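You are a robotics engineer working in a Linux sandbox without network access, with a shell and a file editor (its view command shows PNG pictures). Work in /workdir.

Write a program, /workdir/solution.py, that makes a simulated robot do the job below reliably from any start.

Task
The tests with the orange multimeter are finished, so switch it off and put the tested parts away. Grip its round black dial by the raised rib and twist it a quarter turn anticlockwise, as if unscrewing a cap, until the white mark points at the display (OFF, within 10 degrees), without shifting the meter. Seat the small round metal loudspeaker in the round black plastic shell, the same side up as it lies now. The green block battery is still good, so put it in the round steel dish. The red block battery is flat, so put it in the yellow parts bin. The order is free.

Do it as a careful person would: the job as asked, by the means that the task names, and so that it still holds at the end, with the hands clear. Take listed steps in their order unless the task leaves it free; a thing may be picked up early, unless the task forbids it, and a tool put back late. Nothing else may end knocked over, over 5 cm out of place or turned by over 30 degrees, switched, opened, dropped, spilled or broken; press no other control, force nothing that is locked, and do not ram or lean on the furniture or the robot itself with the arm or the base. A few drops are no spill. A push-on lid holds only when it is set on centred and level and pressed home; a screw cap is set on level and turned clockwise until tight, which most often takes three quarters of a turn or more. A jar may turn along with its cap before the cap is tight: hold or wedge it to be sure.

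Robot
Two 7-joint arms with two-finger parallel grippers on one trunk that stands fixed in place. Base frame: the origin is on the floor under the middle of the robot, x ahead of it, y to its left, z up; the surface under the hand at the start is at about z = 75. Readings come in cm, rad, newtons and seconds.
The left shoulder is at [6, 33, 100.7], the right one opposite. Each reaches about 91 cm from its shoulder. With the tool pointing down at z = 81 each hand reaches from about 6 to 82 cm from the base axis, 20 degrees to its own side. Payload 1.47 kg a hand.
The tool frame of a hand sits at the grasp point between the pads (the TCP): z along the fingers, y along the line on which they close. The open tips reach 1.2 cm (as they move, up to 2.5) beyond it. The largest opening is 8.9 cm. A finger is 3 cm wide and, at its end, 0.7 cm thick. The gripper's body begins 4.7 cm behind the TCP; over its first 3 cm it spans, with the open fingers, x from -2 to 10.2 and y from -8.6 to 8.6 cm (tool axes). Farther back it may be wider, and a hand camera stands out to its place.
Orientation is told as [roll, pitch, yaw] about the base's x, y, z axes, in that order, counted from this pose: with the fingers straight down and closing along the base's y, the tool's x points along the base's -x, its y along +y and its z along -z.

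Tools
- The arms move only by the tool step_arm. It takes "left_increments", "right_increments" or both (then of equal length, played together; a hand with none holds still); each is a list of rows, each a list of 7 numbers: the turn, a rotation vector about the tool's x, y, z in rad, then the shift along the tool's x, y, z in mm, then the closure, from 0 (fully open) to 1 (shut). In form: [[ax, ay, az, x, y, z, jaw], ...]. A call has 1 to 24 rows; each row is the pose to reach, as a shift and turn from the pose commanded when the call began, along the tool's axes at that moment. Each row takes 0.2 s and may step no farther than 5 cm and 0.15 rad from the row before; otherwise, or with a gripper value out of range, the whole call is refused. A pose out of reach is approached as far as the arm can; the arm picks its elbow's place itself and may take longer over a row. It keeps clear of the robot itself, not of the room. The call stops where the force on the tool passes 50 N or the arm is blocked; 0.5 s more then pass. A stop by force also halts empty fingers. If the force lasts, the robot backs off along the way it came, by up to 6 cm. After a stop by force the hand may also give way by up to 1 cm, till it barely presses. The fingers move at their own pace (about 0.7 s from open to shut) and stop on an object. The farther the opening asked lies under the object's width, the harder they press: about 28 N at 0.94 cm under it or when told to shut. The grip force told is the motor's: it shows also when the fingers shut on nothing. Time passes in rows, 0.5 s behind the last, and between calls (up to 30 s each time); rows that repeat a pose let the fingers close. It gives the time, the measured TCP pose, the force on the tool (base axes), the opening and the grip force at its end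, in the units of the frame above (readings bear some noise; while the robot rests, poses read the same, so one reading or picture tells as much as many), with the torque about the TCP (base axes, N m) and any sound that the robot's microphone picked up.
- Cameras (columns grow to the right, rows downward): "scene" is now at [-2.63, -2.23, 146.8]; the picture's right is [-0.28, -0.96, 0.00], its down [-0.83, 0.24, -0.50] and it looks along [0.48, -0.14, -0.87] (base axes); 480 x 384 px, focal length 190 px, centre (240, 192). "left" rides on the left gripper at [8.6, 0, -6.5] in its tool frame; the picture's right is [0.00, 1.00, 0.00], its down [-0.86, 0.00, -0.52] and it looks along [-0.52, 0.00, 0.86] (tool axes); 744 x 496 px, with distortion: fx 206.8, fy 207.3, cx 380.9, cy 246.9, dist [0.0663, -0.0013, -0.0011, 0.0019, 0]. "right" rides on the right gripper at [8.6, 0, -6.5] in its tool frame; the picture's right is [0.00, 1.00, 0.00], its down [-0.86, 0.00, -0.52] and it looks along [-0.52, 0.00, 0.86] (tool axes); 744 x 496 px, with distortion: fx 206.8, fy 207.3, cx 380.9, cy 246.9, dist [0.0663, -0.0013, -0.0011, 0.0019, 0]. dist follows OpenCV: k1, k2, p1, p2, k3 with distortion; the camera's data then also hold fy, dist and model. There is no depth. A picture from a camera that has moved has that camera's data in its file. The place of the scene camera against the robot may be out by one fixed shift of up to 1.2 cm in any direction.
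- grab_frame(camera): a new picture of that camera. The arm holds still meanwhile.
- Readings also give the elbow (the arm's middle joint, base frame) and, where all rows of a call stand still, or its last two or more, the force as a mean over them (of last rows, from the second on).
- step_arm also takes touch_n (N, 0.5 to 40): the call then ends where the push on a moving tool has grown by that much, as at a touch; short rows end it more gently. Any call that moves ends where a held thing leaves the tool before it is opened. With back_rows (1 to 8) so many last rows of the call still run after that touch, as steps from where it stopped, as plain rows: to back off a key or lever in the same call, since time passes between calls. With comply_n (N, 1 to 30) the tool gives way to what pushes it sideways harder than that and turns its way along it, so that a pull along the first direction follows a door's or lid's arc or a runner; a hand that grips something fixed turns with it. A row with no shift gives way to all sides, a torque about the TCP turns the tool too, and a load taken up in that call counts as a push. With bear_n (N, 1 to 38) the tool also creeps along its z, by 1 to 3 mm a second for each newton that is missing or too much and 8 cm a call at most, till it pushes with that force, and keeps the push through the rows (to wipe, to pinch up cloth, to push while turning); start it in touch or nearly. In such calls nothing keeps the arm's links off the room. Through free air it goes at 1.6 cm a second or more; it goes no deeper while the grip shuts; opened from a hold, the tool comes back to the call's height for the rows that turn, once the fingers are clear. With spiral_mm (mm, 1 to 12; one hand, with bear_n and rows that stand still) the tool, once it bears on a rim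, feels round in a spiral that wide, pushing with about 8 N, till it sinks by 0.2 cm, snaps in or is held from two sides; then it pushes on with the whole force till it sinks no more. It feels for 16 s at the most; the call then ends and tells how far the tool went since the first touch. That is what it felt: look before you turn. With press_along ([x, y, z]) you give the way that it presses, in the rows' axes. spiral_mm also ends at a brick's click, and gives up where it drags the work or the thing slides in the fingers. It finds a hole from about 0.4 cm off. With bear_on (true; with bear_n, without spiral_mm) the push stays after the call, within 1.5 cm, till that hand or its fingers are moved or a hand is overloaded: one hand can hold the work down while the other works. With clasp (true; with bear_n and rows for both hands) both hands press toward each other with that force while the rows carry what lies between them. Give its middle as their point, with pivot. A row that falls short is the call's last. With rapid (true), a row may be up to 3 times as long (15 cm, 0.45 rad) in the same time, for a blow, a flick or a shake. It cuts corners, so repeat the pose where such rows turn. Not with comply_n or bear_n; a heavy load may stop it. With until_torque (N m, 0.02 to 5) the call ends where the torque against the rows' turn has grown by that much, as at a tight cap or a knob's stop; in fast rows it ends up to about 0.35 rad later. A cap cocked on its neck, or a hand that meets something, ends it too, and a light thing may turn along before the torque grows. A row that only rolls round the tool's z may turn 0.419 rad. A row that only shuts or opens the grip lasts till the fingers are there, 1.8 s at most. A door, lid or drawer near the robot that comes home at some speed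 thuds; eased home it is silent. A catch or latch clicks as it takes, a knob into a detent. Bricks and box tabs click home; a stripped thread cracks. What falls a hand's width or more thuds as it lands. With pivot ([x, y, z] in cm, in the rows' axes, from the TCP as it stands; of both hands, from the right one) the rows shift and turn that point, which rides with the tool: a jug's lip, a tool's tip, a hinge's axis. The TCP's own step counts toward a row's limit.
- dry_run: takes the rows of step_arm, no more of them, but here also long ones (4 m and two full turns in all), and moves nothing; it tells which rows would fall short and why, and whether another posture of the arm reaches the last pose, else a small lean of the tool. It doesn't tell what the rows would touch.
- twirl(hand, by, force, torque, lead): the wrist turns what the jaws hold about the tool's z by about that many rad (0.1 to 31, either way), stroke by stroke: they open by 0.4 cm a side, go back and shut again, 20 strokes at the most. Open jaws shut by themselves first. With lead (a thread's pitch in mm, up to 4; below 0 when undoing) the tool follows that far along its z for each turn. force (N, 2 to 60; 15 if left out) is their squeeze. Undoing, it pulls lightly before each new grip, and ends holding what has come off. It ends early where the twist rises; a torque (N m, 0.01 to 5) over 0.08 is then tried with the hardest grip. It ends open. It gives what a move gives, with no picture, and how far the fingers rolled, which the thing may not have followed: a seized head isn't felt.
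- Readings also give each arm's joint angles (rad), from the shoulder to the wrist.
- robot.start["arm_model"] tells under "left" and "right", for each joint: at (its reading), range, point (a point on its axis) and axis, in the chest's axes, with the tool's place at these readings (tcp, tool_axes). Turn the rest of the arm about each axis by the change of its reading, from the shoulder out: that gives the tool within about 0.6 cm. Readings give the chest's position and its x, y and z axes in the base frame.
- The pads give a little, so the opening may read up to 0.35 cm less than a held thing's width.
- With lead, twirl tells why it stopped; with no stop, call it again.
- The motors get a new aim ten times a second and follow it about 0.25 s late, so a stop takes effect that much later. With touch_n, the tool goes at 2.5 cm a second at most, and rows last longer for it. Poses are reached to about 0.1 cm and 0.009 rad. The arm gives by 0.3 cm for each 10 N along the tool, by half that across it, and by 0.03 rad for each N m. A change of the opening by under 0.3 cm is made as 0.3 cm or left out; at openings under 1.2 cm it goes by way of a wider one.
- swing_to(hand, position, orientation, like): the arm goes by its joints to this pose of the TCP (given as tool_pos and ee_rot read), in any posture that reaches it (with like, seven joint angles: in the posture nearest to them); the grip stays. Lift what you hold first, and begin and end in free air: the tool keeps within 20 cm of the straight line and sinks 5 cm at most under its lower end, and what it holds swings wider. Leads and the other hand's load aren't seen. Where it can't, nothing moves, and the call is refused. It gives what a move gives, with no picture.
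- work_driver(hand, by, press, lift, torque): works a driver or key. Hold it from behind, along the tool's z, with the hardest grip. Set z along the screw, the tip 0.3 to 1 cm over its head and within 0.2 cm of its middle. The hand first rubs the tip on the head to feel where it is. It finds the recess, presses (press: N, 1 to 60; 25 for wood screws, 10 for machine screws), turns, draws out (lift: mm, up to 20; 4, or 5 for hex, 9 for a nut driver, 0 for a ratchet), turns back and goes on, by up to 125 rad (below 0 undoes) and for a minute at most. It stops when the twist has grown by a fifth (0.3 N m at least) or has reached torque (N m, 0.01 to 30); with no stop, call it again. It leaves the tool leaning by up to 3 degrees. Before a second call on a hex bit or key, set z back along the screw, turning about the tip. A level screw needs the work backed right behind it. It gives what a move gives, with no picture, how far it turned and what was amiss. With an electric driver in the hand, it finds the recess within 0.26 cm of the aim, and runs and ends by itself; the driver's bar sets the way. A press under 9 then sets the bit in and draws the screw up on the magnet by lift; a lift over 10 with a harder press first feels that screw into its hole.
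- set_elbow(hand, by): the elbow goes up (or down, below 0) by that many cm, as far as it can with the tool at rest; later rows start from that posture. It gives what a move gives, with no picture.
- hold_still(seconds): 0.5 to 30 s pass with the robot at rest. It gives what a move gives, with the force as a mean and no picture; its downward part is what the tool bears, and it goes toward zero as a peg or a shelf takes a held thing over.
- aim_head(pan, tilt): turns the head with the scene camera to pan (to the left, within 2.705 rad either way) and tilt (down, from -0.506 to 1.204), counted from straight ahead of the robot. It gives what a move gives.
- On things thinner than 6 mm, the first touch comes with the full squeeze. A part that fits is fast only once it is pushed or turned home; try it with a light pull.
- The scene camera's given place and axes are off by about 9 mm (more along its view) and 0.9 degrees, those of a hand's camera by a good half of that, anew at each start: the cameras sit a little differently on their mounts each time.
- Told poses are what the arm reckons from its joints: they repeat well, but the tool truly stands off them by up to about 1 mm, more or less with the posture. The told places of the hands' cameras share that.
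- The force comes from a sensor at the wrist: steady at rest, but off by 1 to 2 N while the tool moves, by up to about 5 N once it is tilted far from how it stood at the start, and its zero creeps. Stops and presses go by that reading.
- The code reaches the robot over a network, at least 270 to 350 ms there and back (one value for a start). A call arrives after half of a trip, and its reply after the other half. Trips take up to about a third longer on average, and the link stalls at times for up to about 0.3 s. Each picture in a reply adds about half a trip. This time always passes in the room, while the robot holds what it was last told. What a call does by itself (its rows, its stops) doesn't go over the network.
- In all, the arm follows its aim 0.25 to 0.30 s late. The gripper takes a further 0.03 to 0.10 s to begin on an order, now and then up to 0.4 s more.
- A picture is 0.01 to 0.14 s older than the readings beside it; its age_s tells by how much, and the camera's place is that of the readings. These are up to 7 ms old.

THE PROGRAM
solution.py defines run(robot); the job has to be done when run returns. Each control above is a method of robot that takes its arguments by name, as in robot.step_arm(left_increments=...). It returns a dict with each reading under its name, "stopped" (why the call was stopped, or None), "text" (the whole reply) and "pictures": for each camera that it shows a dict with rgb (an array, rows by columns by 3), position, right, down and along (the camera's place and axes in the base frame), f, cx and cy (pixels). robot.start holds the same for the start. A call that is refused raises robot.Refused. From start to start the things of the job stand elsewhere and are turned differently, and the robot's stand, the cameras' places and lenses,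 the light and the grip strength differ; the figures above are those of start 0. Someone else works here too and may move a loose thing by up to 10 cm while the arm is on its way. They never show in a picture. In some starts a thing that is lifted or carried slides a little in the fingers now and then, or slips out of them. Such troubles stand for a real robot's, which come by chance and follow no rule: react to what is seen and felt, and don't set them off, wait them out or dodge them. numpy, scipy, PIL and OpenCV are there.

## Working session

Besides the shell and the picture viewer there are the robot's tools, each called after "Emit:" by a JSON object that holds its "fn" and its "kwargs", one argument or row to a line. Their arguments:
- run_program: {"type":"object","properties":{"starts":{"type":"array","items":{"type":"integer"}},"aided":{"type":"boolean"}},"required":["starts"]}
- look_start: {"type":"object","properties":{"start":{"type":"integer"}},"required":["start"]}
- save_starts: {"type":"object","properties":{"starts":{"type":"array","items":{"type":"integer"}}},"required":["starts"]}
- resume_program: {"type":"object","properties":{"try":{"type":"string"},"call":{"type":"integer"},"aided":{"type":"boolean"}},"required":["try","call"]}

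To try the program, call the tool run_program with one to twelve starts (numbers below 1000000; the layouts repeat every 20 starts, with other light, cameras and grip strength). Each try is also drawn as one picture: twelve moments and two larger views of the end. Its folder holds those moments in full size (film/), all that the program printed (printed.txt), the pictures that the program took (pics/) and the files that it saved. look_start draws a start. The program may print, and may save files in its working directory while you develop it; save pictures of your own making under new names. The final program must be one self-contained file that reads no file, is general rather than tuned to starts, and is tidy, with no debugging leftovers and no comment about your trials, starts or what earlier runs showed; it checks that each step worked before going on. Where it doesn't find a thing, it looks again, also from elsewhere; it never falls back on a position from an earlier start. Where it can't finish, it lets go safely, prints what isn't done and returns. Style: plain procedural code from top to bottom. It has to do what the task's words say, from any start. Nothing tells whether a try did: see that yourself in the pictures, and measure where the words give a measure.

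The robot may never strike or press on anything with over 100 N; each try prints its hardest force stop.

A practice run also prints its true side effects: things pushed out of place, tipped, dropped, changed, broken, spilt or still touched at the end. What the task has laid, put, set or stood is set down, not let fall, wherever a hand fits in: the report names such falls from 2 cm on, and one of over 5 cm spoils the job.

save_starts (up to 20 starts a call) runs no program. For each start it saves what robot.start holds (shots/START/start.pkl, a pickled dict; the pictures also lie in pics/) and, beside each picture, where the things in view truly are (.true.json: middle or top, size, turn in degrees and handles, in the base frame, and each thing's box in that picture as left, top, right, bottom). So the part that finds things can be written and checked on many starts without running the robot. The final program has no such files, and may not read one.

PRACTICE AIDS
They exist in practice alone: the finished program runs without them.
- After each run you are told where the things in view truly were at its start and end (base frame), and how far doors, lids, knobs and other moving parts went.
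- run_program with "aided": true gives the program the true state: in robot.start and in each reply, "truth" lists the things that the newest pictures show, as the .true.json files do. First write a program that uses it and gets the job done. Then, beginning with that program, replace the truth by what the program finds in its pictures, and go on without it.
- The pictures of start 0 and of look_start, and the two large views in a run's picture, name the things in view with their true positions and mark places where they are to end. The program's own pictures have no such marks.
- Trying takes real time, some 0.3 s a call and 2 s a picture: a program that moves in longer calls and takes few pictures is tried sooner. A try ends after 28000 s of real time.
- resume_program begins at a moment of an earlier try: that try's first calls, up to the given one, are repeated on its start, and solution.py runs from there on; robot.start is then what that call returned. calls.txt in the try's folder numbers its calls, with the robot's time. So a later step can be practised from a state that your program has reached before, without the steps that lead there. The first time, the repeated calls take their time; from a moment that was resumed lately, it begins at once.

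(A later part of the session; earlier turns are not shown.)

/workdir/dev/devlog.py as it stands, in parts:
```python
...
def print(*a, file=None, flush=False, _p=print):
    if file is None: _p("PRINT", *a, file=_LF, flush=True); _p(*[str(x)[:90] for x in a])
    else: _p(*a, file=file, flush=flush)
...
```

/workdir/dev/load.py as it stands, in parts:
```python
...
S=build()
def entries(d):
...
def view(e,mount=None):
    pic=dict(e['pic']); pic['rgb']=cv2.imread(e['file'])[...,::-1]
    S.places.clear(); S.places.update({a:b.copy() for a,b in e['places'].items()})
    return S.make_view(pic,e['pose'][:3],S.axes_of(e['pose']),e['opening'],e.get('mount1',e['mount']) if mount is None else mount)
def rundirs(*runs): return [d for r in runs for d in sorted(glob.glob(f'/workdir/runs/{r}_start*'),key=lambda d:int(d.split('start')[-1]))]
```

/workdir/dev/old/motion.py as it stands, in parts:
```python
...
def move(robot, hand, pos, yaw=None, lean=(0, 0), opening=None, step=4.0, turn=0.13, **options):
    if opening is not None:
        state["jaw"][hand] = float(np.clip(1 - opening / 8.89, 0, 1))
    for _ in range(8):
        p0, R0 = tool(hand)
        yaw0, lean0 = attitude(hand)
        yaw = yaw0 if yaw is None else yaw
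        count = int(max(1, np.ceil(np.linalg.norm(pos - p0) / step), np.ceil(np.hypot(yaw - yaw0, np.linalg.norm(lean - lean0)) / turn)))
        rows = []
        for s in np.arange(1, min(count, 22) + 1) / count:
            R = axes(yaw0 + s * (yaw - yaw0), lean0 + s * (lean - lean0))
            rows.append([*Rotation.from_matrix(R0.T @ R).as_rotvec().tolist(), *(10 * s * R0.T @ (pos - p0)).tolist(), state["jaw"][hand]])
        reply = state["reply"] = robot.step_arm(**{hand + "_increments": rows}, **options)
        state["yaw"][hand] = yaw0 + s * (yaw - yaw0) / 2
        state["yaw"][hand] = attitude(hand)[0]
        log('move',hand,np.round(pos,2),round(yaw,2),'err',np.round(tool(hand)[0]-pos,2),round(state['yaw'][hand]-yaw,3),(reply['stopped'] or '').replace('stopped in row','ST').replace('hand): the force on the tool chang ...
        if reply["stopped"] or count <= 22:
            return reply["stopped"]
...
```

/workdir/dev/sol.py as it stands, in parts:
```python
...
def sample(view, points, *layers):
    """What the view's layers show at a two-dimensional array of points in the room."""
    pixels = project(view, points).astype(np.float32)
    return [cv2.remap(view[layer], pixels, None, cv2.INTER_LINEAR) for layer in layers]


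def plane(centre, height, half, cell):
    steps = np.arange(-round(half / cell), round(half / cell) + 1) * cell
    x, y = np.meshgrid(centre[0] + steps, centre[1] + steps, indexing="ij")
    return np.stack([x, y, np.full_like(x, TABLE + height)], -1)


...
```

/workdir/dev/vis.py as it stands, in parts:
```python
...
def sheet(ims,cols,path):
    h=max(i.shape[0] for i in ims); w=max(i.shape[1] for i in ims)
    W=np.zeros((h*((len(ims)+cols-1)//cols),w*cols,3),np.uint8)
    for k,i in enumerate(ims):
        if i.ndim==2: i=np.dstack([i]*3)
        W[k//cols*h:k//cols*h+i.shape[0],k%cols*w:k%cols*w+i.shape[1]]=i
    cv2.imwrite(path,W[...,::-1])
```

Emit:
{"fn": "run_program", "kwargs": {
  "starts": [0,3],
  "aided": true
}}

```text
start 0: the program ran to its end; ended at 695 s after 466 calls; force stops 0; side effects: none; picture: runs/008_start0/film.png
truly, at the start (base frame, cm): multimeter dial middle [34.5, 30.0, 78.4], turned to 90.0 degrees (shut 0.0, open 90.0); spare loudspeaker middle [59.4, -18.2, 75.9], turned -13.0 degrees; round speaker shell middle [51.0, -4.0, 75.8], turned -90.0 degrees; green nine volt battery middle [31.7, -38.8, 75.8], turned 57.0 degrees; screw dish top [34.0, -12.7, 76.4], turned 10.0 degrees; red nine volt battery middle [42.6, -27.1, 75.8], turned 30.0 degrees; scrap box top [48.0, -39.0, 75.4], turned -90.0 degrees; parts bin middle [48.0, -39.0, 81.2], turned -90.0 degrees; red probe middle [43.5, 4.5, 75.7], turned 8.0 degrees; black probe middle [45.0, 8.0, 75.7], turned 8.0 degrees; small motor middle [47.7, 14.6, 76.0], turned -122.0 degrees; cut mains lead middle [45.0, 15.2, 75.4]; charging plug middle [59.2, 9.0, 75.3], turned 10.0 degrees; red test lead middle [31.2, 9.4, 75.7]; black test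 lead middle [32.3, 14.3, 75.9]; glue gun cord middle [51.8, 21.2, 75.7]
truly, at the end (base frame, cm): multimeter dial middle [34.5, 30.0, 78.4], turned to -0.1 degrees (shut 0.0, open 90.0); spare loudspeaker middle [51.0, -4.0, 76.8], turned -36.0 degrees; round speaker shell middle [51.0, -4.0, 75.8], turned -90.0 degrees; green nine volt battery middle [42.0, -2.7, 75.8], turned 85.0 degrees; screw dish top [34.0, -12.7, 76.4], turned 10.0 degrees; red nine volt battery middle [45.7, -39.3, 76.2], turned 0.0 degrees; scrap box top [48.0, -39.0, 75.4], turned -90.0 degrees; parts bin middle [48.0, -39.0, 81.3], turned -90.0 degrees; meter hold button middle [39.5, 29.9, 78.3], slid to -0.0 (shut 0.0, open 0.2); black lead plug middle [29.9, 24.9, 79.0], turned -53.0 degrees; red lead plug middle [31.0, 23.4, 79.0], turned -53.0 degrees; multimeter middle [35.4, 30.7, 77.0], turned -53.0 degrees; power jack middle [38.1, 22.7, 75.4], turned -110.0 degrees; charging port board middle [42.7, 24.5, 75.2], turned -108.0 degrees; roll of clear tape middle [35.0, 19.2, 75.9], turned -90.0 degrees; small spray bottle trigger middle [77.0, -41.9, 93.0], turned to -0.0 degrees (shut 0.0, open 20.0)
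truly, parts that move: multimeter dial turns from 0 (shut) to 90 (open) degrees: 90 at the start, -0.8 to 90 on the way, -0.1 at the end; meter hold button slides from 0 (shut) to 2 (open) mm: -0 at the start, -0 to -0 on the way, -0 at the end; speaker key slides from 0 (shut) to 2 (open) mm: -0 at the start, -0 to -0 on the way, -0 at the end; small spray bottle trigger turns from 0 (shut) to 20 (open) degrees: -0 at the start, -0 to -0 on the way, -0 at the end
Trouble: the green battery was not found
Trouble: the green battery was not found
Trouble: the arm does not reach its pose
The last look did not show the green battery
Trouble: the hand met something on its way down
Trouble: the hand met something on its way down
Trouble: the hand met something on its way down
Trouble: the hand met something on its way down
Trouble: the hand met something on its way down
Trouble: the hand met something on its way down
Trouble: the hand met something on its way down
Trouble: the red battery has been moved
Trouble: the green battery has been moved
Trouble: the green battery has been moved
Trouble: the green battery has been moved
Trouble: the green battery has been moved
Trouble: the green battery has been moved
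Trouble: the green battery has been moved
Trouble: the green battery has been moved
Trouble: the green battery has been moved
Trouble: the green battery has been moved
Trouble: the green battery has been moved
Not done: the green battery is not in the steel dish.

start 3: the program ran to its end; ended at 373 s after 220 calls; force stops 0; side effects: none; picture: runs/008_start3/film.png
truly, at the start (base frame, cm): multimeter dial middle [34.5, 25.0, 78.4], turned to 90.0 degrees (shut 0.0, open 90.0); spare loudspeaker middle [53.9, -39.4, 75.9], turned -48.0 degrees; round speaker shell middle [50.7, -10.8, 75.8], turned -170.0 degrees; green nine volt battery middle [58.7, -29.0, 75.8], turned 169.0 degrees; screw dish top [36.1, -15.6, 76.4], turned -167.0 degrees; red nine volt battery middle [31.0, -27.9, 75.8], turned -174.0 degrees; scrap box top [34.5, -43.1, 75.4], turned 178.0 degrees; red probe middle [43.5, -0.5, 75.7], turned 8.0 degrees; black probe middle [45.0, 3.0, 75.7], turned 8.0 degrees; parts bin middle [34.5, -43.1, 81.2], turned 178.0 degrees; small motor middle [47.7, 9.6, 76.0], turned -122.0 degrees; cut mains lead middle [45.0, 10.2, 75.4]; charging plug middle [59.2, 4.0, 75.3], turned 10.0 degrees; steel parts dish middle [36.1, -15.6, 77.1], turned -167.0 degrees; red test lead middle [31.2, 4.4, 75.7]; black test lead middle [32.3, 9.3, 75.9]
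truly, at the end (base frame, cm): multimeter dial middle [34.6, 25.0, 78.4], turned to 0.2 degrees (shut 0.0, open 90.0); spare loudspeaker middle [50.7, -10.7, 76.8], turned -47.0 degrees; round speaker shell middle [50.7, -10.8, 75.8], turned -170.0 degrees; green nine volt battery middle [36.2, -15.1, 77.2], turned 169.0 degrees; screw dish top [36.1, -15.6, 76.4], turned -167.0 degrees; red nine volt battery middle [34.5, -40.0, 76.2], turned 88.0 degrees; scrap box top [34.5, -43.1, 75.4], turned 178.0 degrees; parts bin middle [34.5, -43.1, 81.3], turned 178.0 degrees; meter hold button middle [39.7, 25.0, 78.3], slid to -0.0 (shut 0.0, open 0.2); multimeter middle [35.6, 25.8, 77.0], turned -53.0 degrees; black lead plug middle [30.1, 19.9, 79.0], turned -53.0 degrees; red lead plug middle [31.2, 18.5, 79.0], turned -53.0 degrees; blue screwdriver middle [46.3, 37.9, 75.9], turned 174.0 degrees; charging port board middle [42.7, 19.5, 75.2], turned -108.0 degrees; power jack middle [38.1, 17.7, 75.4], turned -110.0 degrees; ribbon cable middle [50.0, 47.3, 76.9], its own corners [[47.1, 49.7, 76.2], [47.0, 45.1, 76.2], [51.6, 45.0, 78.8], [51.6, 49.6, 78.8]], 47% lying open
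truly, parts that move: multimeter dial turns from 0 (shut) to 90 (open) degrees: 90 at the start, -0.7 to 90 on the way, 0.2 at the end; meter hold button slides from 0 (shut) to 2 (open) mm: -0 at the start, -0 to -0 on the way, -0 at the end; glue gun trigger slides from 0 (shut) to 11 (open) mm: -0 at the start, -0 to -0 on the way, -0 at the end; speaker key slides from 0 (shut) to 2 (open) mm: -0 at the start, -0 to -0 on the way, -0 at the end; hash key slides from 0 (shut) to 2 (open) mm: -0 at the start, -0 to -0 on the way, -0 at the end; redial key slides from 0 (shut) to 2 (open) mm: -0 at the start, -0 to -0 on the way, -0 at the end; zero key slides from 0 (shut) to 2 (open) mm: -0 at the start, -0 to -0 on the way, -0 at the end
The multimeter is off and the parts are put away.
```

```bash
cd /workdir/runs && cut -c1-200 008_start3/log.txt | grep -v "^[0-9]* t .* F \[[^]]*\] *$" | grep -v "grab_frame {'camera': '[a-z]*'}$" | sed 's/he force on the tool changed by as much as was asked//' | head -130
```

```text
1 t 2.2 l 7  [43.93, 25.11, 97.97] [-0.004, 0.0, 0.6] op 8.88 F [0.3, 0.2, -0.1]  dial=[34.5, 25.0, 78.4, 90.0, 0] speaker=[53.9, -39.4, 75.9, -48.0, 0] shell=[50.7, -10.8, 75.8, -170.0, 0] green=[58.
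   CALIBRATE [-0.41, -0.384, 0.316, 0.004, 0.002, 0.003]
   SIGHT dial 4 [34.6, 25.0, 0.0] err [0.1, 0.0] 
   SIGHT dial 1 [34.62, 25.02, 0.0] err [0.12, 0.02] 
   DIAL [-53.2, 37.6]
   SIGHT dial 1 [34.66, 24.96, 0.0] err [0.16, -0.04] 
26 t 43.9 l 12 {'touch_n': 2} [34.6, 25.04, 80.9] [0.004, 0.002, 2.213] op 2.16 F [0.0, -0.2, 0.4] STOP ose now lies on the row's line, as far along as the tool got
28 t 46.5 l 1  [34.64, 25.01, 80.99] [-0.003, -0.003, 2.213] op 0.88 F [0.6, -0.2, -0.1]  dial=[34.6, 25.1, 78.4, 90.0, 0]
29 t 52.3 l 24 {'bear_n': 15} [34.68, 25.07, 80.96] [-0.003, 0.0, -2.485] op 0.88 F [-6.9, 4.7, 16.0]  heard: click, click, click dial=[34.6, 25.0, 78.4, -0.7, 0]
30 t 54.0 l 1  [34.68, 25.06, 80.97] [-0.003, 0.0, -2.487] op 2.16 F [0.0, 0.0, -0.1]  dial=[34.6, 25.0, 78.4, 0.2, 0]
   SWITCH_OFF False
   SIGHT dial 1 [34.72, 25.04, 0.0] err [0.12, 0.04] 
   DIAL [37.2, 37.3]
   SWITCH_OFF True
   CALIBRATE [-0.061, -0.068, -0.885, -0.003, 0.007, -0.001]
   SIGHT bin 7 [34.3, -43.47, 1.54] err [-0.2, -0.37] 0.4
   SIGHT bottle 7 [75.5, -42.0, 0.0]
   SIGHT dish 7 [36.2, -15.6, 0.0] err [0.1, 0.0] 
   SIGHT shell 7 [50.8, -10.6, 0.0] err [0.1, 0.2] 
   SIGHT speaker 7 [54.0, -39.2, 0.0] err [0.1, 0.2] 
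   SIGHT green 7 [58.95, -28.84, -0.2, 2.6] err [0.25, 0.16] -0.3
   SIGHT red 7 [30.91, -27.95, 0.03, 2.6] err [-0.09, -0.05] -4.4
   SIGHT shell 1 [50.84, -10.66, 0.0] err [0.14, 0.14] 
54 dry right hand would fall short: row 20 (row 20: joint 7 at its end (1 is at the shoulder); short by 0.1 cm and 1.065 rad; another posture of the arm reaches the last pose)
   SIGHT shell 1 [50.85, -10.65, 0.0] err [0.15, 0.15] 
   TRIM [-0.061, -0.068, -0.885, -0.003, 0.007, -0.001]
   SIGHT bin 1 [34.43, -42.66, 1.53] err [-0.07, 0.44] -0.3
   SIGHT speaker 1 [54.01, -39.25, 0.0] err [0.11, 0.15] 
   SIGHT shell 1 None
   AT_HOME speaker False
   GRIP speaker [54.01, -39.25, 78.19, 0.0, 0.0, 3.14] 2.7
   SIGHT speaker 1 [53.94, -39.34, 0.0] err [0.04, 0.06] 
73 t 142.0 r 11 {'touch_n': 2.5} [54.02, -39.2, 78.38] [0.0, -0.005, 3.138] op 4.07 F [0.0, 0.1, -0.1] STOP ose now lies on the row's line, as far along as the tool got
77 t 146.6 r 1  [54.0, -39.29, 78.53] [0.002, 0.004, -3.135] op 2.65 F [0.3, 0.3, 0.3]  speaker=[53.9, -39.3, 76.0, -48.0, 0]
   PLAN_RELEASE [50.836, -10.698, 79.43, 0.0, 0.004, 3.148]
80 t 149.2 r 4  [54.0, -39.3, 83.97] [0.002, 0.004, -3.135] op 2.65 F [0.0, 0.4, -0.7]  speaker=[53.9, -39.3, 81.4, -48.0, 0]
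81 t 152.6 r 13  [43.88, -10.67, 84.19] [-0.002, -0.002, -3.138] op 2.65 F [0.1, -0.2, -0.3]  speaker=[43.7, -10.7, 81.6, -48.0, 0]
82 grab_frame {'camera': 'right'} speaker=[43.7, -10.6, 81.6, -48.0, 0]
   SIGHT shell 1 [50.83, -10.74, 0.0] err [0.13, 0.06] 
   PLAN_RELEASE [50.817, -10.785, 79.43, 0.0, 0.004, 3.145]
84 t 155.2 r 3  [50.83, -10.73, 83.98] [-0.005, 0.004, -3.136] op 2.65 F [0.0, 0.2, -0.2]  speaker=[50.7, -10.7, 81.4, -48.0, 1]
85 t 156.2 r 1  [50.8, -10.88, 83.97] [0.004, 0.002, -3.136] op 2.65 F [-0.1, 0.0, -0.3]  speaker=[50.7, -10.9, 81.4, -48.0, 0]
86 t 157.3 r 1  [50.83, -10.78, 83.95] [-0.005, 0.004, 3.138] op 2.65 F [-0.3, -0.1, -0.5]  speaker=[50.7, -10.7, 81.4, -48.0, 1]
87 t 158.4 r 1  [50.82, -10.8, 84.03] [0.004, 0.002, -3.136] op 2.65 F [-0.1, -0.1, -0.6]  speaker=[50.7, -10.8, 81.5, -48.0, 0]
88 t 160.3 r 5 {'touch_n': 4} [50.81, -10.78, 81.93] [-0.002, 0.012, -3.136] op 2.65 F [-0.1, 0.2, -0.4]  speaker=[50.7, -10.8, 79.4, -48.0, 1]
89 t 161.5 r 1  [50.82, -10.76, 81.92] [0.005, 0.002, -3.137] op 2.65 F [-0.2, 0.2, -0.3]  speaker=[50.7, -10.8, 79.4, -48.0, 0]
90 grab_frame {'camera': 'right'} speaker=[50.7, -10.7, 79.4, -48.0, 0]
91 t 166.8 r 22 {'touch_n': 2.5} [50.86, -10.77, 79.41] [-0.004, 0.004, -3.136] op 2.65 F [0.1, 0.0, 0.3] STOP ose now lies on the row's line, as far along as the tool got speaker=[50.7, -10.7, 76.9, 
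92 t 168.1 r 1  [50.85, -10.77, 79.4] [-0.004, 0.004, -3.136] op 3.32 F [-0.1, -0.1, 0.1]  speaker=[50.7, -10.7, 76.8, -47.0, 0]
   SIGHT speaker 1 [50.82, -10.64, 0.0] err [0.12, 0.06] 
   SIGHT shell 1 [50.87, -10.63, 0.0] err [0.17, 0.17] 
   SIGHT speaker 1 [50.82, -10.64, 0.0] err [0.12, 0.06] 
   AT_HOME speaker True
   SIGHT green 1 [59.03, -28.88, -0.2, 2.6] err [0.33, 0.12] -0.4
   SIGHT dish 1 None
   AT_HOME green False
   GRIP green [59.03, -28.88, 77.9, 0.0, 0.0, 2.94] 2.6
   SIGHT green 1 [58.78, -28.9, -0.2, 2.6] err [0.08, 0.1] -0.3
113 t 199.2 r 1  [59.03, -28.88, 77.9] [-0.002, 0.007, 2.946] op 2.6 F [0.0, 0.1, -0.2]  green=[58.8, -28.8, 75.9, 169.0, 0]
   PLAN_RELEASE [36.2, -15.6, 78.3, 0.0, 0.0, 2.946]
116 t 201.4 r 3  [58.96, -28.91, 82.06] [-0.002, 0.0, 2.946] op 2.6 F [0.1, -0.1, -1.0]  green=[58.7, -28.9, 80.0, 169.0, 0]
117 t 205.0 r 13  [30.76, -14.42, 88.88] [-0.002, 0.0, 2.946] op 2.6 F [0.1, -0.2, -0.6]  green=[30.5, -14.4, 86.8, 169.0, 0]
   SIGHT dish 1 [36.4, -15.2, 0.0] err [0.3, 0.4] 
   PLAN_RELEASE [36.4, -15.2, 78.3, 0.0, 0.0, 2.946]
120 t 207.5 r 3  [36.42, -15.23, 84.08] [0.008, 0.0, 2.946] op 2.6 F [0.1, 0.0, -0.5]  green=[36.1, -15.2, 82.0, 169.0, 1]
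121 t 208.7 r 1  [36.4, -15.17, 83.94] [0.0, 0.0, 2.946] op 2.6 F [0.0, -0.2, -0.6]  green=[36.1, -15.1, 81.9, 169.0, 0]
122 t 209.7 r 1  [36.37, -15.17, 84.03] [0.0, 0.0, 2.946] op 2.6 F [0.1, -0.1, -0.6]  green=[36.1, -15.1, 82.0, 169.0, 0]
123 t 212.1 r 7 {'touch_n': 4} [36.42, -15.2, 80.77] [0.0, 0.0, 2.946] op 2.6 F [0.0, 0.0, -0.5]  green=[36.1, -15.1, 78.7, 169.0, 0]
124 t 215.5 r 22 {'touch_n': 2.5} [36.5, -15.22, 79.33] [0.0, 0.0, 2.946] op 2.6 F [-0.1, 0.0, 0.5] STOP ose now lies on the row's line, as far along as the tool got green=[36.2, -15.2, 77.3, 169.0, 0
125 t 216.8 r 1  [36.5, -15.21, 79.33] [0.0, 0.0, 2.946] op 3.28 F [0.1, 0.1, -0.1]  green=[36.2, -15.1, 77.2, 169.0, 0]
   SIGHT green 1 [36.39, -15.04, -0.19, 2.6] err [0.19, 0.06] 0.3
   SIGHT dish 1 [36.39, -15.04, 0.0] err [0.29, 0.56] 
   AT_HOME green True
   SIGHT red 1 None
   SIGHT red 1 [31.22, -27.79, 0.11, 2.6] err [0.22, 0.11] 0.5
   SIGHT bin 1 [34.42, -42.7, 1.53] err [-0.08, 0.4] -0.2
   AT_HOME red False
   GRIP red [31.15, -27.21, 77.77, 0.0, -0.38, 4.83] 4.8
   SIGHT red 1 [31.36, -27.83, 0.07, 2.6] err [0.36, 0.07] -2.1
155 t 265.9 r 1  [31.24, -27.26, 77.75] [0.002, -0.379, -1.463] op 4.81 F [1.1, 0.1, -0.5]  red=[31.3, -27.9, 75.9, -174.0, 0]
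156 t 268.9 r 9  [31.26, -27.24, 90.99] [0.002, -0.379, -1.464] op 4.81 F [0.9, 0.4, -0.9]  red=[31.3, -27.9, 89.1, -174.0, 0]
157 t 270.5 r 3  [31.29, -27.23, 94.1] [0.002, 0.002, -1.461] op 4.81 F [0.1, 0.2, -0.4]  red=[31.3, -27.1, 92.1, -174.0, 22]
   FREE_SPOT [48.94, -23.66]
   PLAN_RELEASE [48.94, -23.66, 77.747, 0.0, 0.0, 4.037]
160 t 274.2 r 9  [48.85, -23.71, 83.82] [-0.003, -0.01, -2.246] op 4.81 F [-0.2, -0.2, -0.7]  red=[48.9, -23.6, 81.8, 141.0, 21]
161 t 275.3 r 1  [48.92, -23.67, 83.99] [0.0, 0.002, -2.244] op 4.81 F [0.1, 0.1, -0.6]  red=[49.0, -23.6, 82.0, 141.0, 22]
162 t 277.8 r 8 {'touch_n': 4} [48.93, -23.66, 80.26] [0.0, 0.002, -2.244] op 4.81 F [0.1, 0.3, -0.6]  red=[49.0, -23.6, 78.2, 141.0, 22]
163 t 281.8 r 22 {'touch_n': 2.5} [48.97, -23.59, 78.28] [0.002, 0.002, -2.244] op 4.81 F [0.0, 0.2, -0.2] STOP ose now lies on the row's line, as far along as the tool got red=[49.0, -23.5, 76.3, 141
164 t 283.2 r 1  [48.97, -23.59, 78.28] [0.002, 0.002, -2.244] op 5.52 F [-0.1, 0.2, -0.1]  red=[48.9, -23.6, 75.8, 142.0, 0]
   SIGHT red 1 [49.14, -23.5, -0.67, 2.6] err [0.24, 0.1] -0.6
   AT_HOME red False
   GRIP red [49.14, -23.5, 77.9, 0.0, 0.0, 2.47] 2.6
   SIGHT red 1 [48.95, -23.45, -0.66, 2.6] err [0.05, 0.15] 0.2
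185 t 317.2 r 1  [49.15, -23.45, 77.91] [-0.002, 0.0, 2.462] op 2.6 F [-0.1, 0.0, 0.0]  red=[49.1, -23.4, 75.9, 141.0, 0]
187 t 320.5 r 9  [49.08, -23.41, 90.08] [-0.002, 0.0, 2.462] op 2.6 F [0.0, -0.1, -0.7]  red=[49.0, -23.4, 88.0, 141.0, 0]
188 t 323.8 r 12  [28.93, -42.65, 100.93] [-0.004, -0.002, 3.11] op 2.6 F [0.1, -0.1, -0.8]  red=[28.9, -42.6, 98.9, 178.0, 0]
   SIGHT bin 1 [34.4, -42.67, 1.53] err [-0.1, 0.43] -0.3
   PLAN_RELEASE [34.505, -40.076, 78.31, 0.0, 0.0, 1.531]
191 t 328.5 r 13  [34.56, -40.08, 91.97] [-0.008, 0.005, 1.527] op 2.6 F [0.0, -0.1, -0.5]  red=[34.6, -40.0, 89.9, 87.0, 1]
192 t 329.6 r 1  [34.56, -40.11, 92.08] [0.007, 0.002, 1.538] op 2.6 F [0.1, -0.1, -0.7]  red=[34.5, -40.0, 90.0, 88.0, 0]
193 t 330.8 r 1  [34.44, -40.07, 91.96] [-0.002, 0.004, 1.529] op 2.6 F [0.2, 0.2, -0.6]  red=[34.4, -40.0, 89.9, 88.0, 0]
194 t 331.9 r 1  [34.51, -40.09, 91.96] [-0.004, -0.005, 1.529] op 2.6 F [0.0, 0.0, -1.0]  red=[34.5, -40.0, 89.9, 88.0, 0]
195 t 337.3 r 22 {'touch_n': 4} [34.5, -40.06, 81.3] [0.002, 0.003, 1.529] op 2.6 F [0.0, -0.1, -0.5]  red=[34.5, -40.0, 79.3, 88.0, 0]
196 t 338.4 r 1 {'touch_n': 4} [34.53, -40.05, 80.86] [0.0, -0.005, 1.529] op 2.6 F [-0.1, 0.0, -0.5]  red=[34.5, -40.0, 78.8, 88.0, 0]
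198 t 340.6 r 1  [34.47, -40.15, 80.81] [0.0, -0.007, 1.529] op 2.6 F [0.0, -0.2, -0.4]  red=[34.5, -40.1, 78.7, 88.0, 0]
199 t 341.7 r 1  [34.49, -40.03, 80.79] [0.002, 0.003, 1.529] op 2.6 F [0.2, -0.2, -0.5]  red=[34.5, -40.0, 78.7, 88.0, 0]
200 t 346.5 r 22 {'touch_n': 2.5} [34.54, -40.03, 78.31] [0.002, 0.001, 1.529] op 2.6 F [0.2, -0.1, 0.2] STOP ose now lies on the row's line, as far along as the tool got red=[34.5, -40.0, 76.3, 88.0,
201 t 348.1 r 1  [34.54, -40.03, 78.31] [0.002, 0.001, 1.529] op 3.28 F [0.1, 0.1, 0.0]  red=[34.5, -40.0, 76.2, 88.0, 0]
   SIGHT red 1 [34.59, -39.88, 1.56, 2.6] err [0.09, 0.12] 1.6
   SIGHT bin 1 [34.41, -42.68, 1.53] err [-0.09, 0.42] -0.2
   AT_HOME red True
   SIGHT speaker 1 [50.85, -10.63, 0.0] err [0.15, 0.07] 
   SIGHT shell 1 [50.9, -10.63, 0.0] err [0.2, 0.17] 
   SIGHT speaker 1 [50.85, -10.63, 0.0] err [0.15, 0.07] 
   AT_HOME speaker True
   SIGHT green 1 [36.39, -15.02, -0.18, 2.6] err [0.19, 0.08] 0.4
   SIGHT dish 1 [36.59, -15.22, 0.0] err [0.49, 0.38] 
   AT_HOME green True
   SIGHT red 1 [33.64, -38.98, 3.05, 2.6] err [-0.86, 1.02] 86.6
   SIGHT bin 1 [34.44, -42.68, 1.53] err [-0.06, 0.42] -0.3
   AT_HOME red True
PRINT The multimeter is off and the parts are put away.
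END {'dial': [34.6, 25.0, 78.4, 0.2, 0], 'speaker': [50.7, -10.7, 76.8, -47.0, 0], 'shell': [50.7, -10.8, 75.8, -170.0, 0], 'green': [36.2, -15.1, 77.2, 169.0, 0], 'dish': [36.1, -15.6, 76.4, -167.0, 
```

View /workdir/runs/008_start3/film.png

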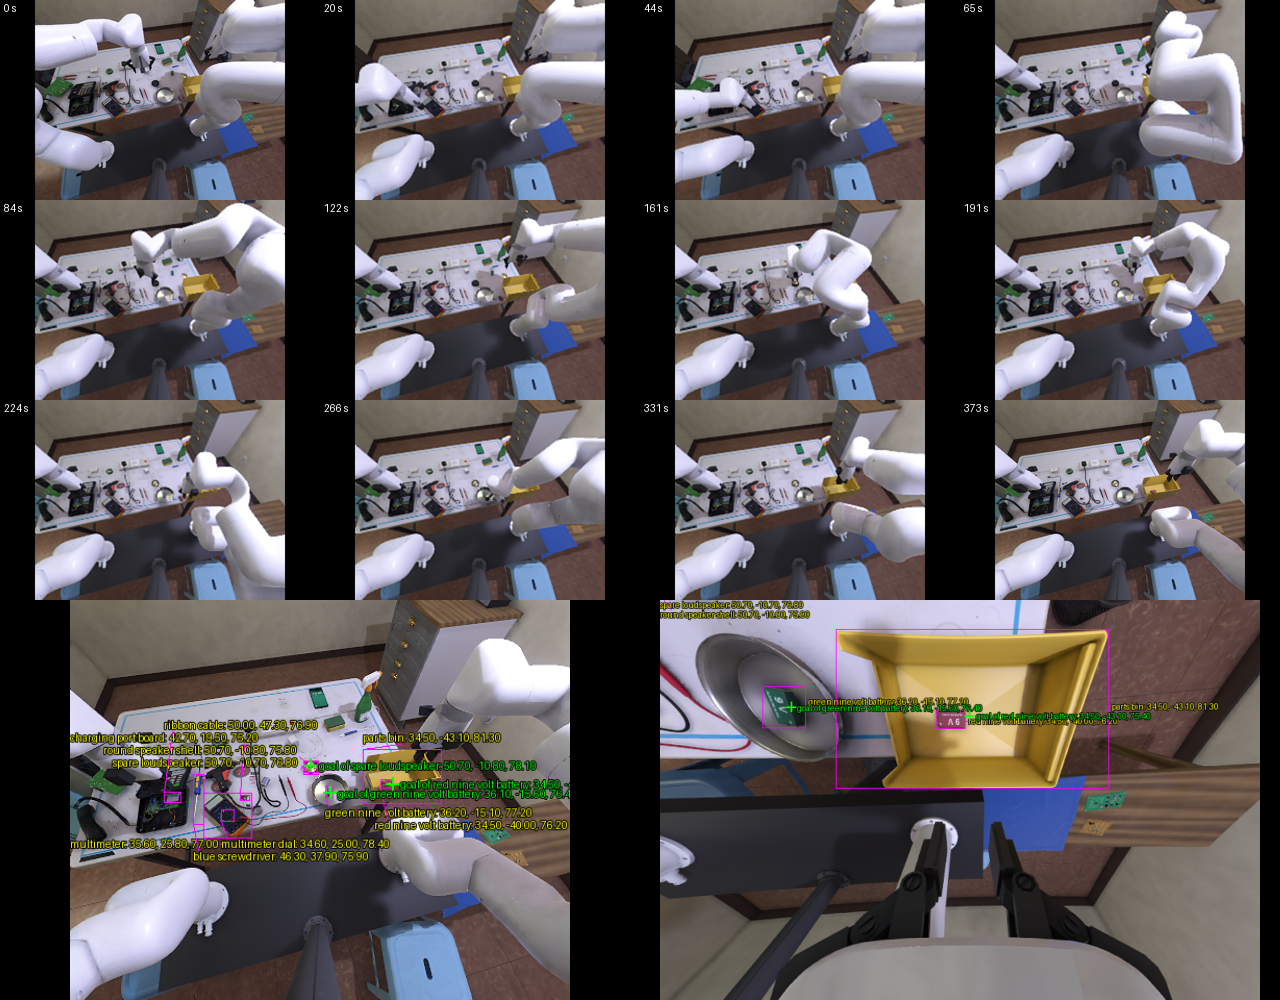

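```bash
cd /workdir/runs && cat > ../dev/lg.sh <<'E'
#!/bin/bash
# compact view of a log: lg.sh dir [first-call last-call]
awk -v a=${2:-0} -v b=${3:-99999} '/^[0-9]+ /{n=$1} n>=a && n<=b' /workdir/runs/$1/log.txt | sed -e "s/STOP ose now lies on the row's line, as far along as the tool got/TOUCH/" -e "s/{'camera': '[a-z]*'}//" -e "s/{'touch_n': \([0-9.]*\)}/T\1/" -e 's/, /,/g' | cut -c1-${W:-170}
E
chmod +x ../dev/lg.sh; ../dev/lg.sh 008_start0 90 300 | grep -v "^[0-9]* t .* F \[[^]]*\] *$" | grep -v "grab_frame *$" | grep -v "SIGHT \(bin\|bottle\|dish\|shell\|speaker\|red\) 7"| head -90
```

```text
90 t 156.8 r 1  [51.17,-3.96,79.31] [0.002,0.009,-2.616] op 3.43 F [0.0,0.0,0.0]  speaker=[51.0,-4.0,76.8,-36.0,0]
   SIGHT speaker 1 [51.11,-4.04,0.0] err [0.11,-0.04] 
   SIGHT shell 1 [51.13,-3.99,0.0] err [0.13,0.01] 
   SIGHT speaker 1 [51.12,-4.04,0.0] err [0.12,-0.04] 
   AT_HOME speaker True
   SIGHT green 1 None
   SIGHT green 1 [31.57,-39.17,1.0,1.7] err [-0.13,-0.37] 0.2
   SIGHT green 1 None
   SIGHT green 7 [31.46,-39.33,0.93,1.7] err [-0.24,-0.53] -4.0
   SIGHT green 1 None
   SIGHT green 1 None
PRINT Trouble: the green battery was not found
   SIGHT green 1 None
   SIGHT green 1 None
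   SIGHT green 7 [31.97,-38.73,1.01,2.6] err [0.27,0.07] 1.1
147 dry right hand would fall short: row 14,15,16,17,18,19,20 (row 14: joint 3,7 at its end (1 is at the shoulder); short by 0.1 cm and 1.536 rad; another posture of the 
   SIGHT green 1 None
   SIGHT green 1 None
PRINT Trouble: the green battery was not found
   SIGHT green 1 None
   SIGHT green 1 [31.82,-38.76,1.01,2.6] err [0.12,0.04] 1.0
   SIGHT dish 1 None
   AT_HOME green False
160 dry right hand would fall short: row 17 (row 17: the arm would meet the robot's body; short by 0.9 cm and 0.035 rad; another posture of the arm reaches the last pose)
161 dry right hand would fall short: row 15,16,17,18,19,20 (row 15: the arm would meet the robot's body; short by 0.8 cm and 0.035 rad; another posture of the arm reaches
162 dry right hand would fall short: row 20 (row 20: the arm would meet the robot's body; short by 0.7 cm and 0.087 rad; another posture of the arm reaches the last pose)
   GRIP green [31.49,-38.55,77.67,0.0,-0.26,5.73] 4.8
   SIGHT green 1 [31.78,-38.89,1.0,2.6] err [0.08,-0.09] 0.2
PRINT Trouble: the arm does not reach its pose
   SIGHT green 1 [31.62,-39.04,0.94,2.6] err [-0.08,-0.24] -3.1
   SIGHT dish 1 None
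   AT_HOME green False
178 dry right hand would fall short: row 19,20 (row 19: the arm would meet the robot's body; short by 0.8 cm and 0.07 rad; another posture of the arm reaches the last pos
179 dry right hand would fall short: row 14,15,16,17,18,19,20 (row 14: joint 2,7 at its end (1 is at the shoulder); short by 0.4 cm and 1.815 rad; another posture of the 
   GRIP green [30.59,-40.46,78.15,0.0,0.52,4.08] 2.6
   SIGHT green 1 None
PRINT The last look did not show the green battery
195 t 337.7 r 1  [30.62,-40.43,78.13] [0.003,0.525,-2.201] op 2.61 F [0.5,0.3,0.2]  green=[31.9,-38.8,75.9,54.0,1]
196 dry right hand would fall short: row 1,2,3,4,5,6,7,8,9,10,11,12,13,14,15,16,17,18,19,20 (row 1: the arm would meet the robot's body; short by 0.5 cm and 0.017 rad; an
197 dry right hand would fall short: row 1,2,3,4,5,6,7,8,9,10,11,12,13,14,15,16,17,18,19,20 (row 1: the arm would meet the robot's body; short by 0.8 cm and 0.017 rad; an
198 dry right hand would fall short: row 1,2,3,4,5,6,7,8,9,10,11,12,13,14,15,16,17,18,19,20 (row 1: the arm would meet the robot's body; short by 0.9 cm and 0.035 rad; an
199 dry right hand would fall short: row 2,3,4,5,6,7,8,9,10,11,12,13,14,15,16,17,18,19,20 (row 2: the arm would meet the robot's body; short by 1.4 cm and 0.035 rad; anot
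200 dry right hand would fall short: row 1,2,3,4,5,6,7,8,9,10,11,12,13,14,15,16,17,18,19,20 (row 1: the arm would meet the robot's body; short by 1.0 cm and 0.052 rad; an
201 dry right hand would fall short: row 1,2,3,4,5,6,7,8,9,10,11,12,13,14,15,16,17,18,19,20 (row 1: the arm would meet the robot's body; short by 1.0 cm and 0.087 rad; an
   PLAN_RELEASE [34.2,-12.8,78.965,0.0,0.0,5.129]
204 t 343.1 r 10  [30.64,-40.4,93.06] [0.002,0.523,-2.201] op 2.61 F [0.0,0.5,-0.7]  green=[31.9,-38.7,90.8,54.0,1]
205 t 345.9 r 10  [36.45,-17.91,93.0] [0.005,0.0,-1.157] op 2.61 F [0.4,0.3,-0.8]  green=[36.3,-17.4,89.7,113.0,38]
206 t 348.5 r 9 T4 [36.43,-17.92,88.98] [0.003,0.0,-1.15] op 2.61 F [0.2,0.4,-0.4]  green=[36.2,-17.5,85.7,114.0,38]
   SIGHT dish 1 [34.4,-13.0,0.0] err [0.4,-0.3] 
   PLAN_RELEASE [34.4,-13.0,78.965,0.0,0.0,5.133]
209 t 350.8 r 3  [34.42,-13.12,83.93] [-0.009,0.0,-1.152] op 2.61 F [0.3,0.2,-0.8]  green=[34.2,-12.7,80.5,114.0,41]
210 t 351.8 r 1  [34.33,-12.91,84.08] [0.004,0.0,-1.152] op 2.61 F [0.0,0.5,-0.6]  green=[34.2,-12.5,80.6,114.0,41]
211 t 352.8 r 1  [34.41,-13.03,83.94] [0.004,0.002,-1.15] op 2.61 F [0.5,0.3,-0.7]  green=[34.3,-12.6,80.5,114.0,41]
212 t 353.9 r 1  [34.43,-12.96,84.06] [-0.002,-0.005,-1.15] op 2.61 F [0.1,0.3,-0.8]  green=[34.3,-12.6,80.6,114.0,41]
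213 t 356.0 r 6 T4 [34.35,-13.03,81.8] [-0.003,0.002,-1.145] op 2.61 F [-0.1,0.7,0.7] TOUCH green=[34.2,-12.6,78.4,115.0,40]
PRINT Trouble: the hand met something on its way down
214 t 357.2 r 2  [34.35,-13.05,84.78] [-0.003,0.002,-1.145] op 2.61 F [0.4,0.2,-0.8]  green=[34.2,-12.6,81.4,114.0,40]
   PLAN_RELEASE [34.4,-13.0,78.965,0.0,0.0,5.138]
217 t 359.3 r 3  [36.68,-18.11,89.05] [-0.002,0.002,-1.145] op 2.61 F [0.3,0.5,-0.5]  green=[36.5,-17.7,85.7,114.0,40]
218 grab_frame  green=[36.5,-17.7,85.6,114.0,40]
   SIGHT dish 1 [34.2,-12.8,0.0] err [0.2,-0.1] 
   PLAN_RELEASE [34.2,-12.8,78.965,0.0,0.0,5.138]
220 t 361.8 r 4  [34.33,-12.82,83.96] [-0.002,0.0,-1.145] op 2.61 F [0.4,0.2,-0.4]  green=[34.1,-12.4,80.6,114.0,40]
221 t 362.8 r 1  [34.19,-12.78,83.96] [0.005,-0.005,-1.145] op 2.61 F [0.4,0.3,-0.7]  green=[34.0,-12.4,80.6,114.0,41]
222 t 363.8 r 1  [34.17,-12.8,84.04] [-0.003,0.002,-1.145] op 2.61 F [0.5,0.2,-0.6]  green=[34.0,-12.4,80.6,114.0,40]
224 t 367.1 r 6 T4 [34.15,-12.72,81.79] [0.009,0.002,-1.145] op 2.61 F [0.3,0.5,0.5] TOUCH green=[34.0,-12.3,78.4,114.0,40]
PRINT Trouble: the hand met something on its way down
225 t 368.2 r 2  [34.2,-12.83,84.84] [0.009,0.002,-1.145] op 2.61 F [0.4,0.3,-0.8]  green=[34.1,-12.4,81.5,114.0,40]
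   PLAN_RELEASE [34.2,-12.8,78.965,0.0,0.0,5.138]
228 t 370.4 r 3  [36.52,-17.82,89.03] [-0.005,-0.005,-1.143] op 2.61 F [0.1,0.5,-0.9]  green=[36.3,-17.4,85.6,115.0,40]
   SIGHT dish 1 [34.0,-12.6,0.0] err [0.0,0.1] 
   PLAN_RELEASE [34.0,-12.6,78.965,0.0,0.0,5.14]
231 t 372.8 r 4  [34.04,-12.59,83.95] [-0.002,0.002,-1.145] op 2.61 F [0.4,0.3,-0.8]  green=[33.9,-12.1,80.6,115.0,40]
233 t 374.8 r 1  [33.94,-12.6,84.05] [0.005,-0.005,-1.145] op 2.61 F [0.4,0.2,-0.8]  green=[33.8,-12.2,80.7,114.0,40]
234 t 375.9 r 1  [33.99,-12.55,84.03] [-0.004,0.002,-1.145] op 2.61 F [0.9,0.7,-0.9]  green=[33.8,-12.1,80.6,115.0,40]
235 t 378.0 r 6 T4 [33.97,-12.59,81.76] [0.0,0.007,-1.138] op 2.61 F [0.2,0.1,0.4] TOUCH green=[33.8,-12.1,78.4,115.0,39]
PRINT Trouble: the hand met something on its way down
236 t 379.2 r 2  [34.0,-12.61,84.84] [0.0,0.004,-1.138] op 2.61 F [0.8,0.8,-0.8]  green=[33.8,-12.2,81.4,115.0,42]
   PLAN_RELEASE [34.0,-12.6,78.965,0.0,0.0,5.145]
239 t 381.4 r 3  [36.32,-17.72,88.96] [0.0,0.002,-1.138] op 2.61 F [0.5,0.7,-0.9]  green=[36.1,-17.3,85.5,115.0,42]
240 grab_frame  green=[36.2,-17.3,85.5,115.0,42]
   SIGHT dish 1 [34.2,-12.6,0.0] err [0.2,0.1] 
   PLAN_RELEASE [34.2,-12.6,78.965,0.0,0.0,5.145]
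242 t 383.6 r 3  [34.24,-12.67,83.92] [0.002,-0.003,-1.14] op 2.61 F [0.4,0.3,-0.5]  green=[34.1,-12.3,80.5,115.0,42]
243 t 384.6 r 1  [34.12,-12.54,84.04] [0.002,-0.003,-1.14] op 2.61 F [0.4,0.6,-0.5]  green=[34.0,-12.2,80.6,115.0,42]
244 t 385.7 r 1  [34.25,-12.57,84.03] [-0.005,0.002,-1.14] op 2.61 F [0.6,0.5,-0.4]  green=[34.1,-12.2,80.6,115.0,42]
245 t 386.7 r 1  [34.25,-12.58,84.02] [0.002,-0.006,-1.131] op 2.61 F [0.3,0.4,-0.7]  green=[34.1,-12.2,80.5,115.0,42]
246 t 388.9 r 6 T4 [34.11,-12.59,81.88] [-0.001,0.008,-1.14] op 2.61 F [0.0,0.4,0.8] TOUCH green=[33.9,-12.2,78.4,115.0,41]
PRINT Trouble: the hand met something on its way down
247 t 390.1 r 2  [34.16,-12.65,84.89] [0.0,0.007,-1.142] op 2.61 F [0.4,0.4,-0.7]  green=[34.0,-12.2,81.4,115.0,41]
```

```bash
cd /workdir/dev && cat > tb.py <<'E'
from load import *; import vis
ims=[]
for d in rundirs('008'):
    for e in entries(d):
        for name,nv,c,half,res in e['sights']:
            if name in('red','green') and nv==1 and len(ims)<48:
                t=e['truth'][name]
                if res is not None and np.linalg.norm(res[:2]-t[:2])<.35 and res[3]>2: continue
                v=view(e); g=S.plane(t,t[2]-75+.4,6,.06)
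                rgb,col=S.sample(v,g,'rgb',name)
                ims+= [rgb.clip(0,255).astype(np.uint8),(col*400+60).clip(0,255).astype(np.uint8)]
                print(len(ims)//2,d[-1],e['n'],name,t,res if res is None else res.round(2),end=' | ')
vis.sheet(ims,8,'a.png')
E
python3 tb.py; ./lg.sh 008_start0 268 345 | grep -v "^[0-9]* t .* F \[[^]]*\] *$" | grep -v "grab_frame *$" | grep -v "^[0-9]* t" | head -40
```

```text
1 0 97 green [31.7, -38.8, 75.8, 57.0, 0] None | 2 0 101 green [31.7, -38.8, 75.8, 57.0, 0] [ 31.57 -39.17   1.     1.7 ] | 3 0 104 green [31.7, -38.8, 75.8, 57.0, 0] None | 4 0 121 green [31.7, -38.8, 75.8, 57.0, 0] None | 5 0 125 green [31.7, -38.8, 75.8, 57.0, 0] None | 6 0 128 green [31.7, -38.8, 75.8, 57.0, 0] None | 7 0 132 green [31.7, -38.8, 75.8, 57.0, 0] None | 8 0 150 green [31.7, -38.8, 75.8, 57.0, 0] None | 9 0 153 green [31.7, -38.8, 75.8, 57.0, 0] None | 10 0 156 green [31.7, -38.8, 75.8, 57.0, 0] None | 11 0 187 green [31.7, -38.8, 75.8, 57.0, 0] None | 12 0 303 red [42.6, -27.1, 75.8, 30.0, 0] [ 41.57 -27.89   0.54   2.6 ] | 13 0 343 red [45.7, -39.3, 76.2, 0.0, 0] [ 45.69 -38.64   0.12   1.7 ] | 14 0 360 green [42.0, -2.7, 75.8, 85.0, 0] [42.04 -3.69  1.48  2.6 ] | 15 0 372 green [42.0, -2.7, 75.8, 85.0, 0] [42.   -3.69  1.49  2.6 ] | 16 0 384 green [42.0, -2.7, 75.8, 85.0, 0] [42.   -3.72  1.51  2.6 ] | 17 0 395 green [42.0, -2.7, 75.8, 85.0, 0] [42.02 -3.7   1.49  2.6 ] | 18 0 407 green [42.0, -2.7, 75.8, 85.0, 0] [42.02 -3.67  1.49  2.6 ] | 19 0 417 green [42.0, -2.7, 75.8, 85.0, 0] [42.   -3.68  1.5   2.6 ] | 20 0 426 green [42.0, -2.7, 75.8, 85.0, 0] [42.   -3.72  1.5   2.6 ] | 21 0 438 green [42.0, -2.7, 75.8, 85.0, 0] [41.98 -3.68  1.49  2.6 ] | 22 0 447 green [42.0, -2.7, 75.8, 85.0, 0] [41.98 -3.72  1.5   2.6 ] | 23 0 459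 green [42.0, -2.7, 75.8, 85.0, 0] [41.96 -3.68  1.48  2.6 ] | 24 3 99 green [58.7, -29.0, 75.8, 169.0, 0] [ 59.03 -28.88  -0.2    2.6 ] | PRINT Trouble: the hand met something on its way down
   PLAN_RELEASE [34.2,-12.6,78.965,0.0,0.0,5.147]
   SIGHT dish 1 [34.0,-13.0,0.0] err [0.0,-0.3] 
   PLAN_RELEASE [34.0,-13.0,78.965,0.0,0.0,5.15]
PRINT Trouble: the hand met something on its way down
   FREE_SPOT [41.82,-3.44]
   PLAN_RELEASE [41.82,-3.44,78.565,0.0,0.0,4.627]
   SIGHT red 1 [42.65,-27.21,0.53,2.6] err [0.05,-0.11] 0.2
   SIGHT bin 1 [47.9,-39.06,0.0] err [-0.1,-0.06] 0.2
   AT_HOME red False
   GRIP red [43.25,-26.4,78.59,0.21,-0.52,3.67] 2.6
   SIGHT red 1 [41.57,-27.89,0.54,2.6] err [-1.03,-0.79] 0.9
PRINT Trouble: the red battery has been moved
   SIGHT red 1 [42.54,-27.37,0.52,2.6] err [-0.06,-0.27] -0.4
   SIGHT bin 1 [47.87,-39.1,3.14] err [-0.13,-0.1] 0.1
   AT_HOME red False
   GRIP red [43.15,-26.56,78.59,0.21,-0.52,3.66] 2.6
   SIGHT red 1 [42.85,-27.05,0.57,2.6] err [0.25,0.05] 2.9
   SIGHT bin 1 [47.84,-39.14,3.14] err [-0.16,-0.14] 0.1
   PLAN_RELEASE [45.241,-39.145,78.979,0.0,0.0,3.143]
   SIGHT red 1 [45.69,-38.64,0.12,1.7] err [-0.01,0.66] 6.9
```

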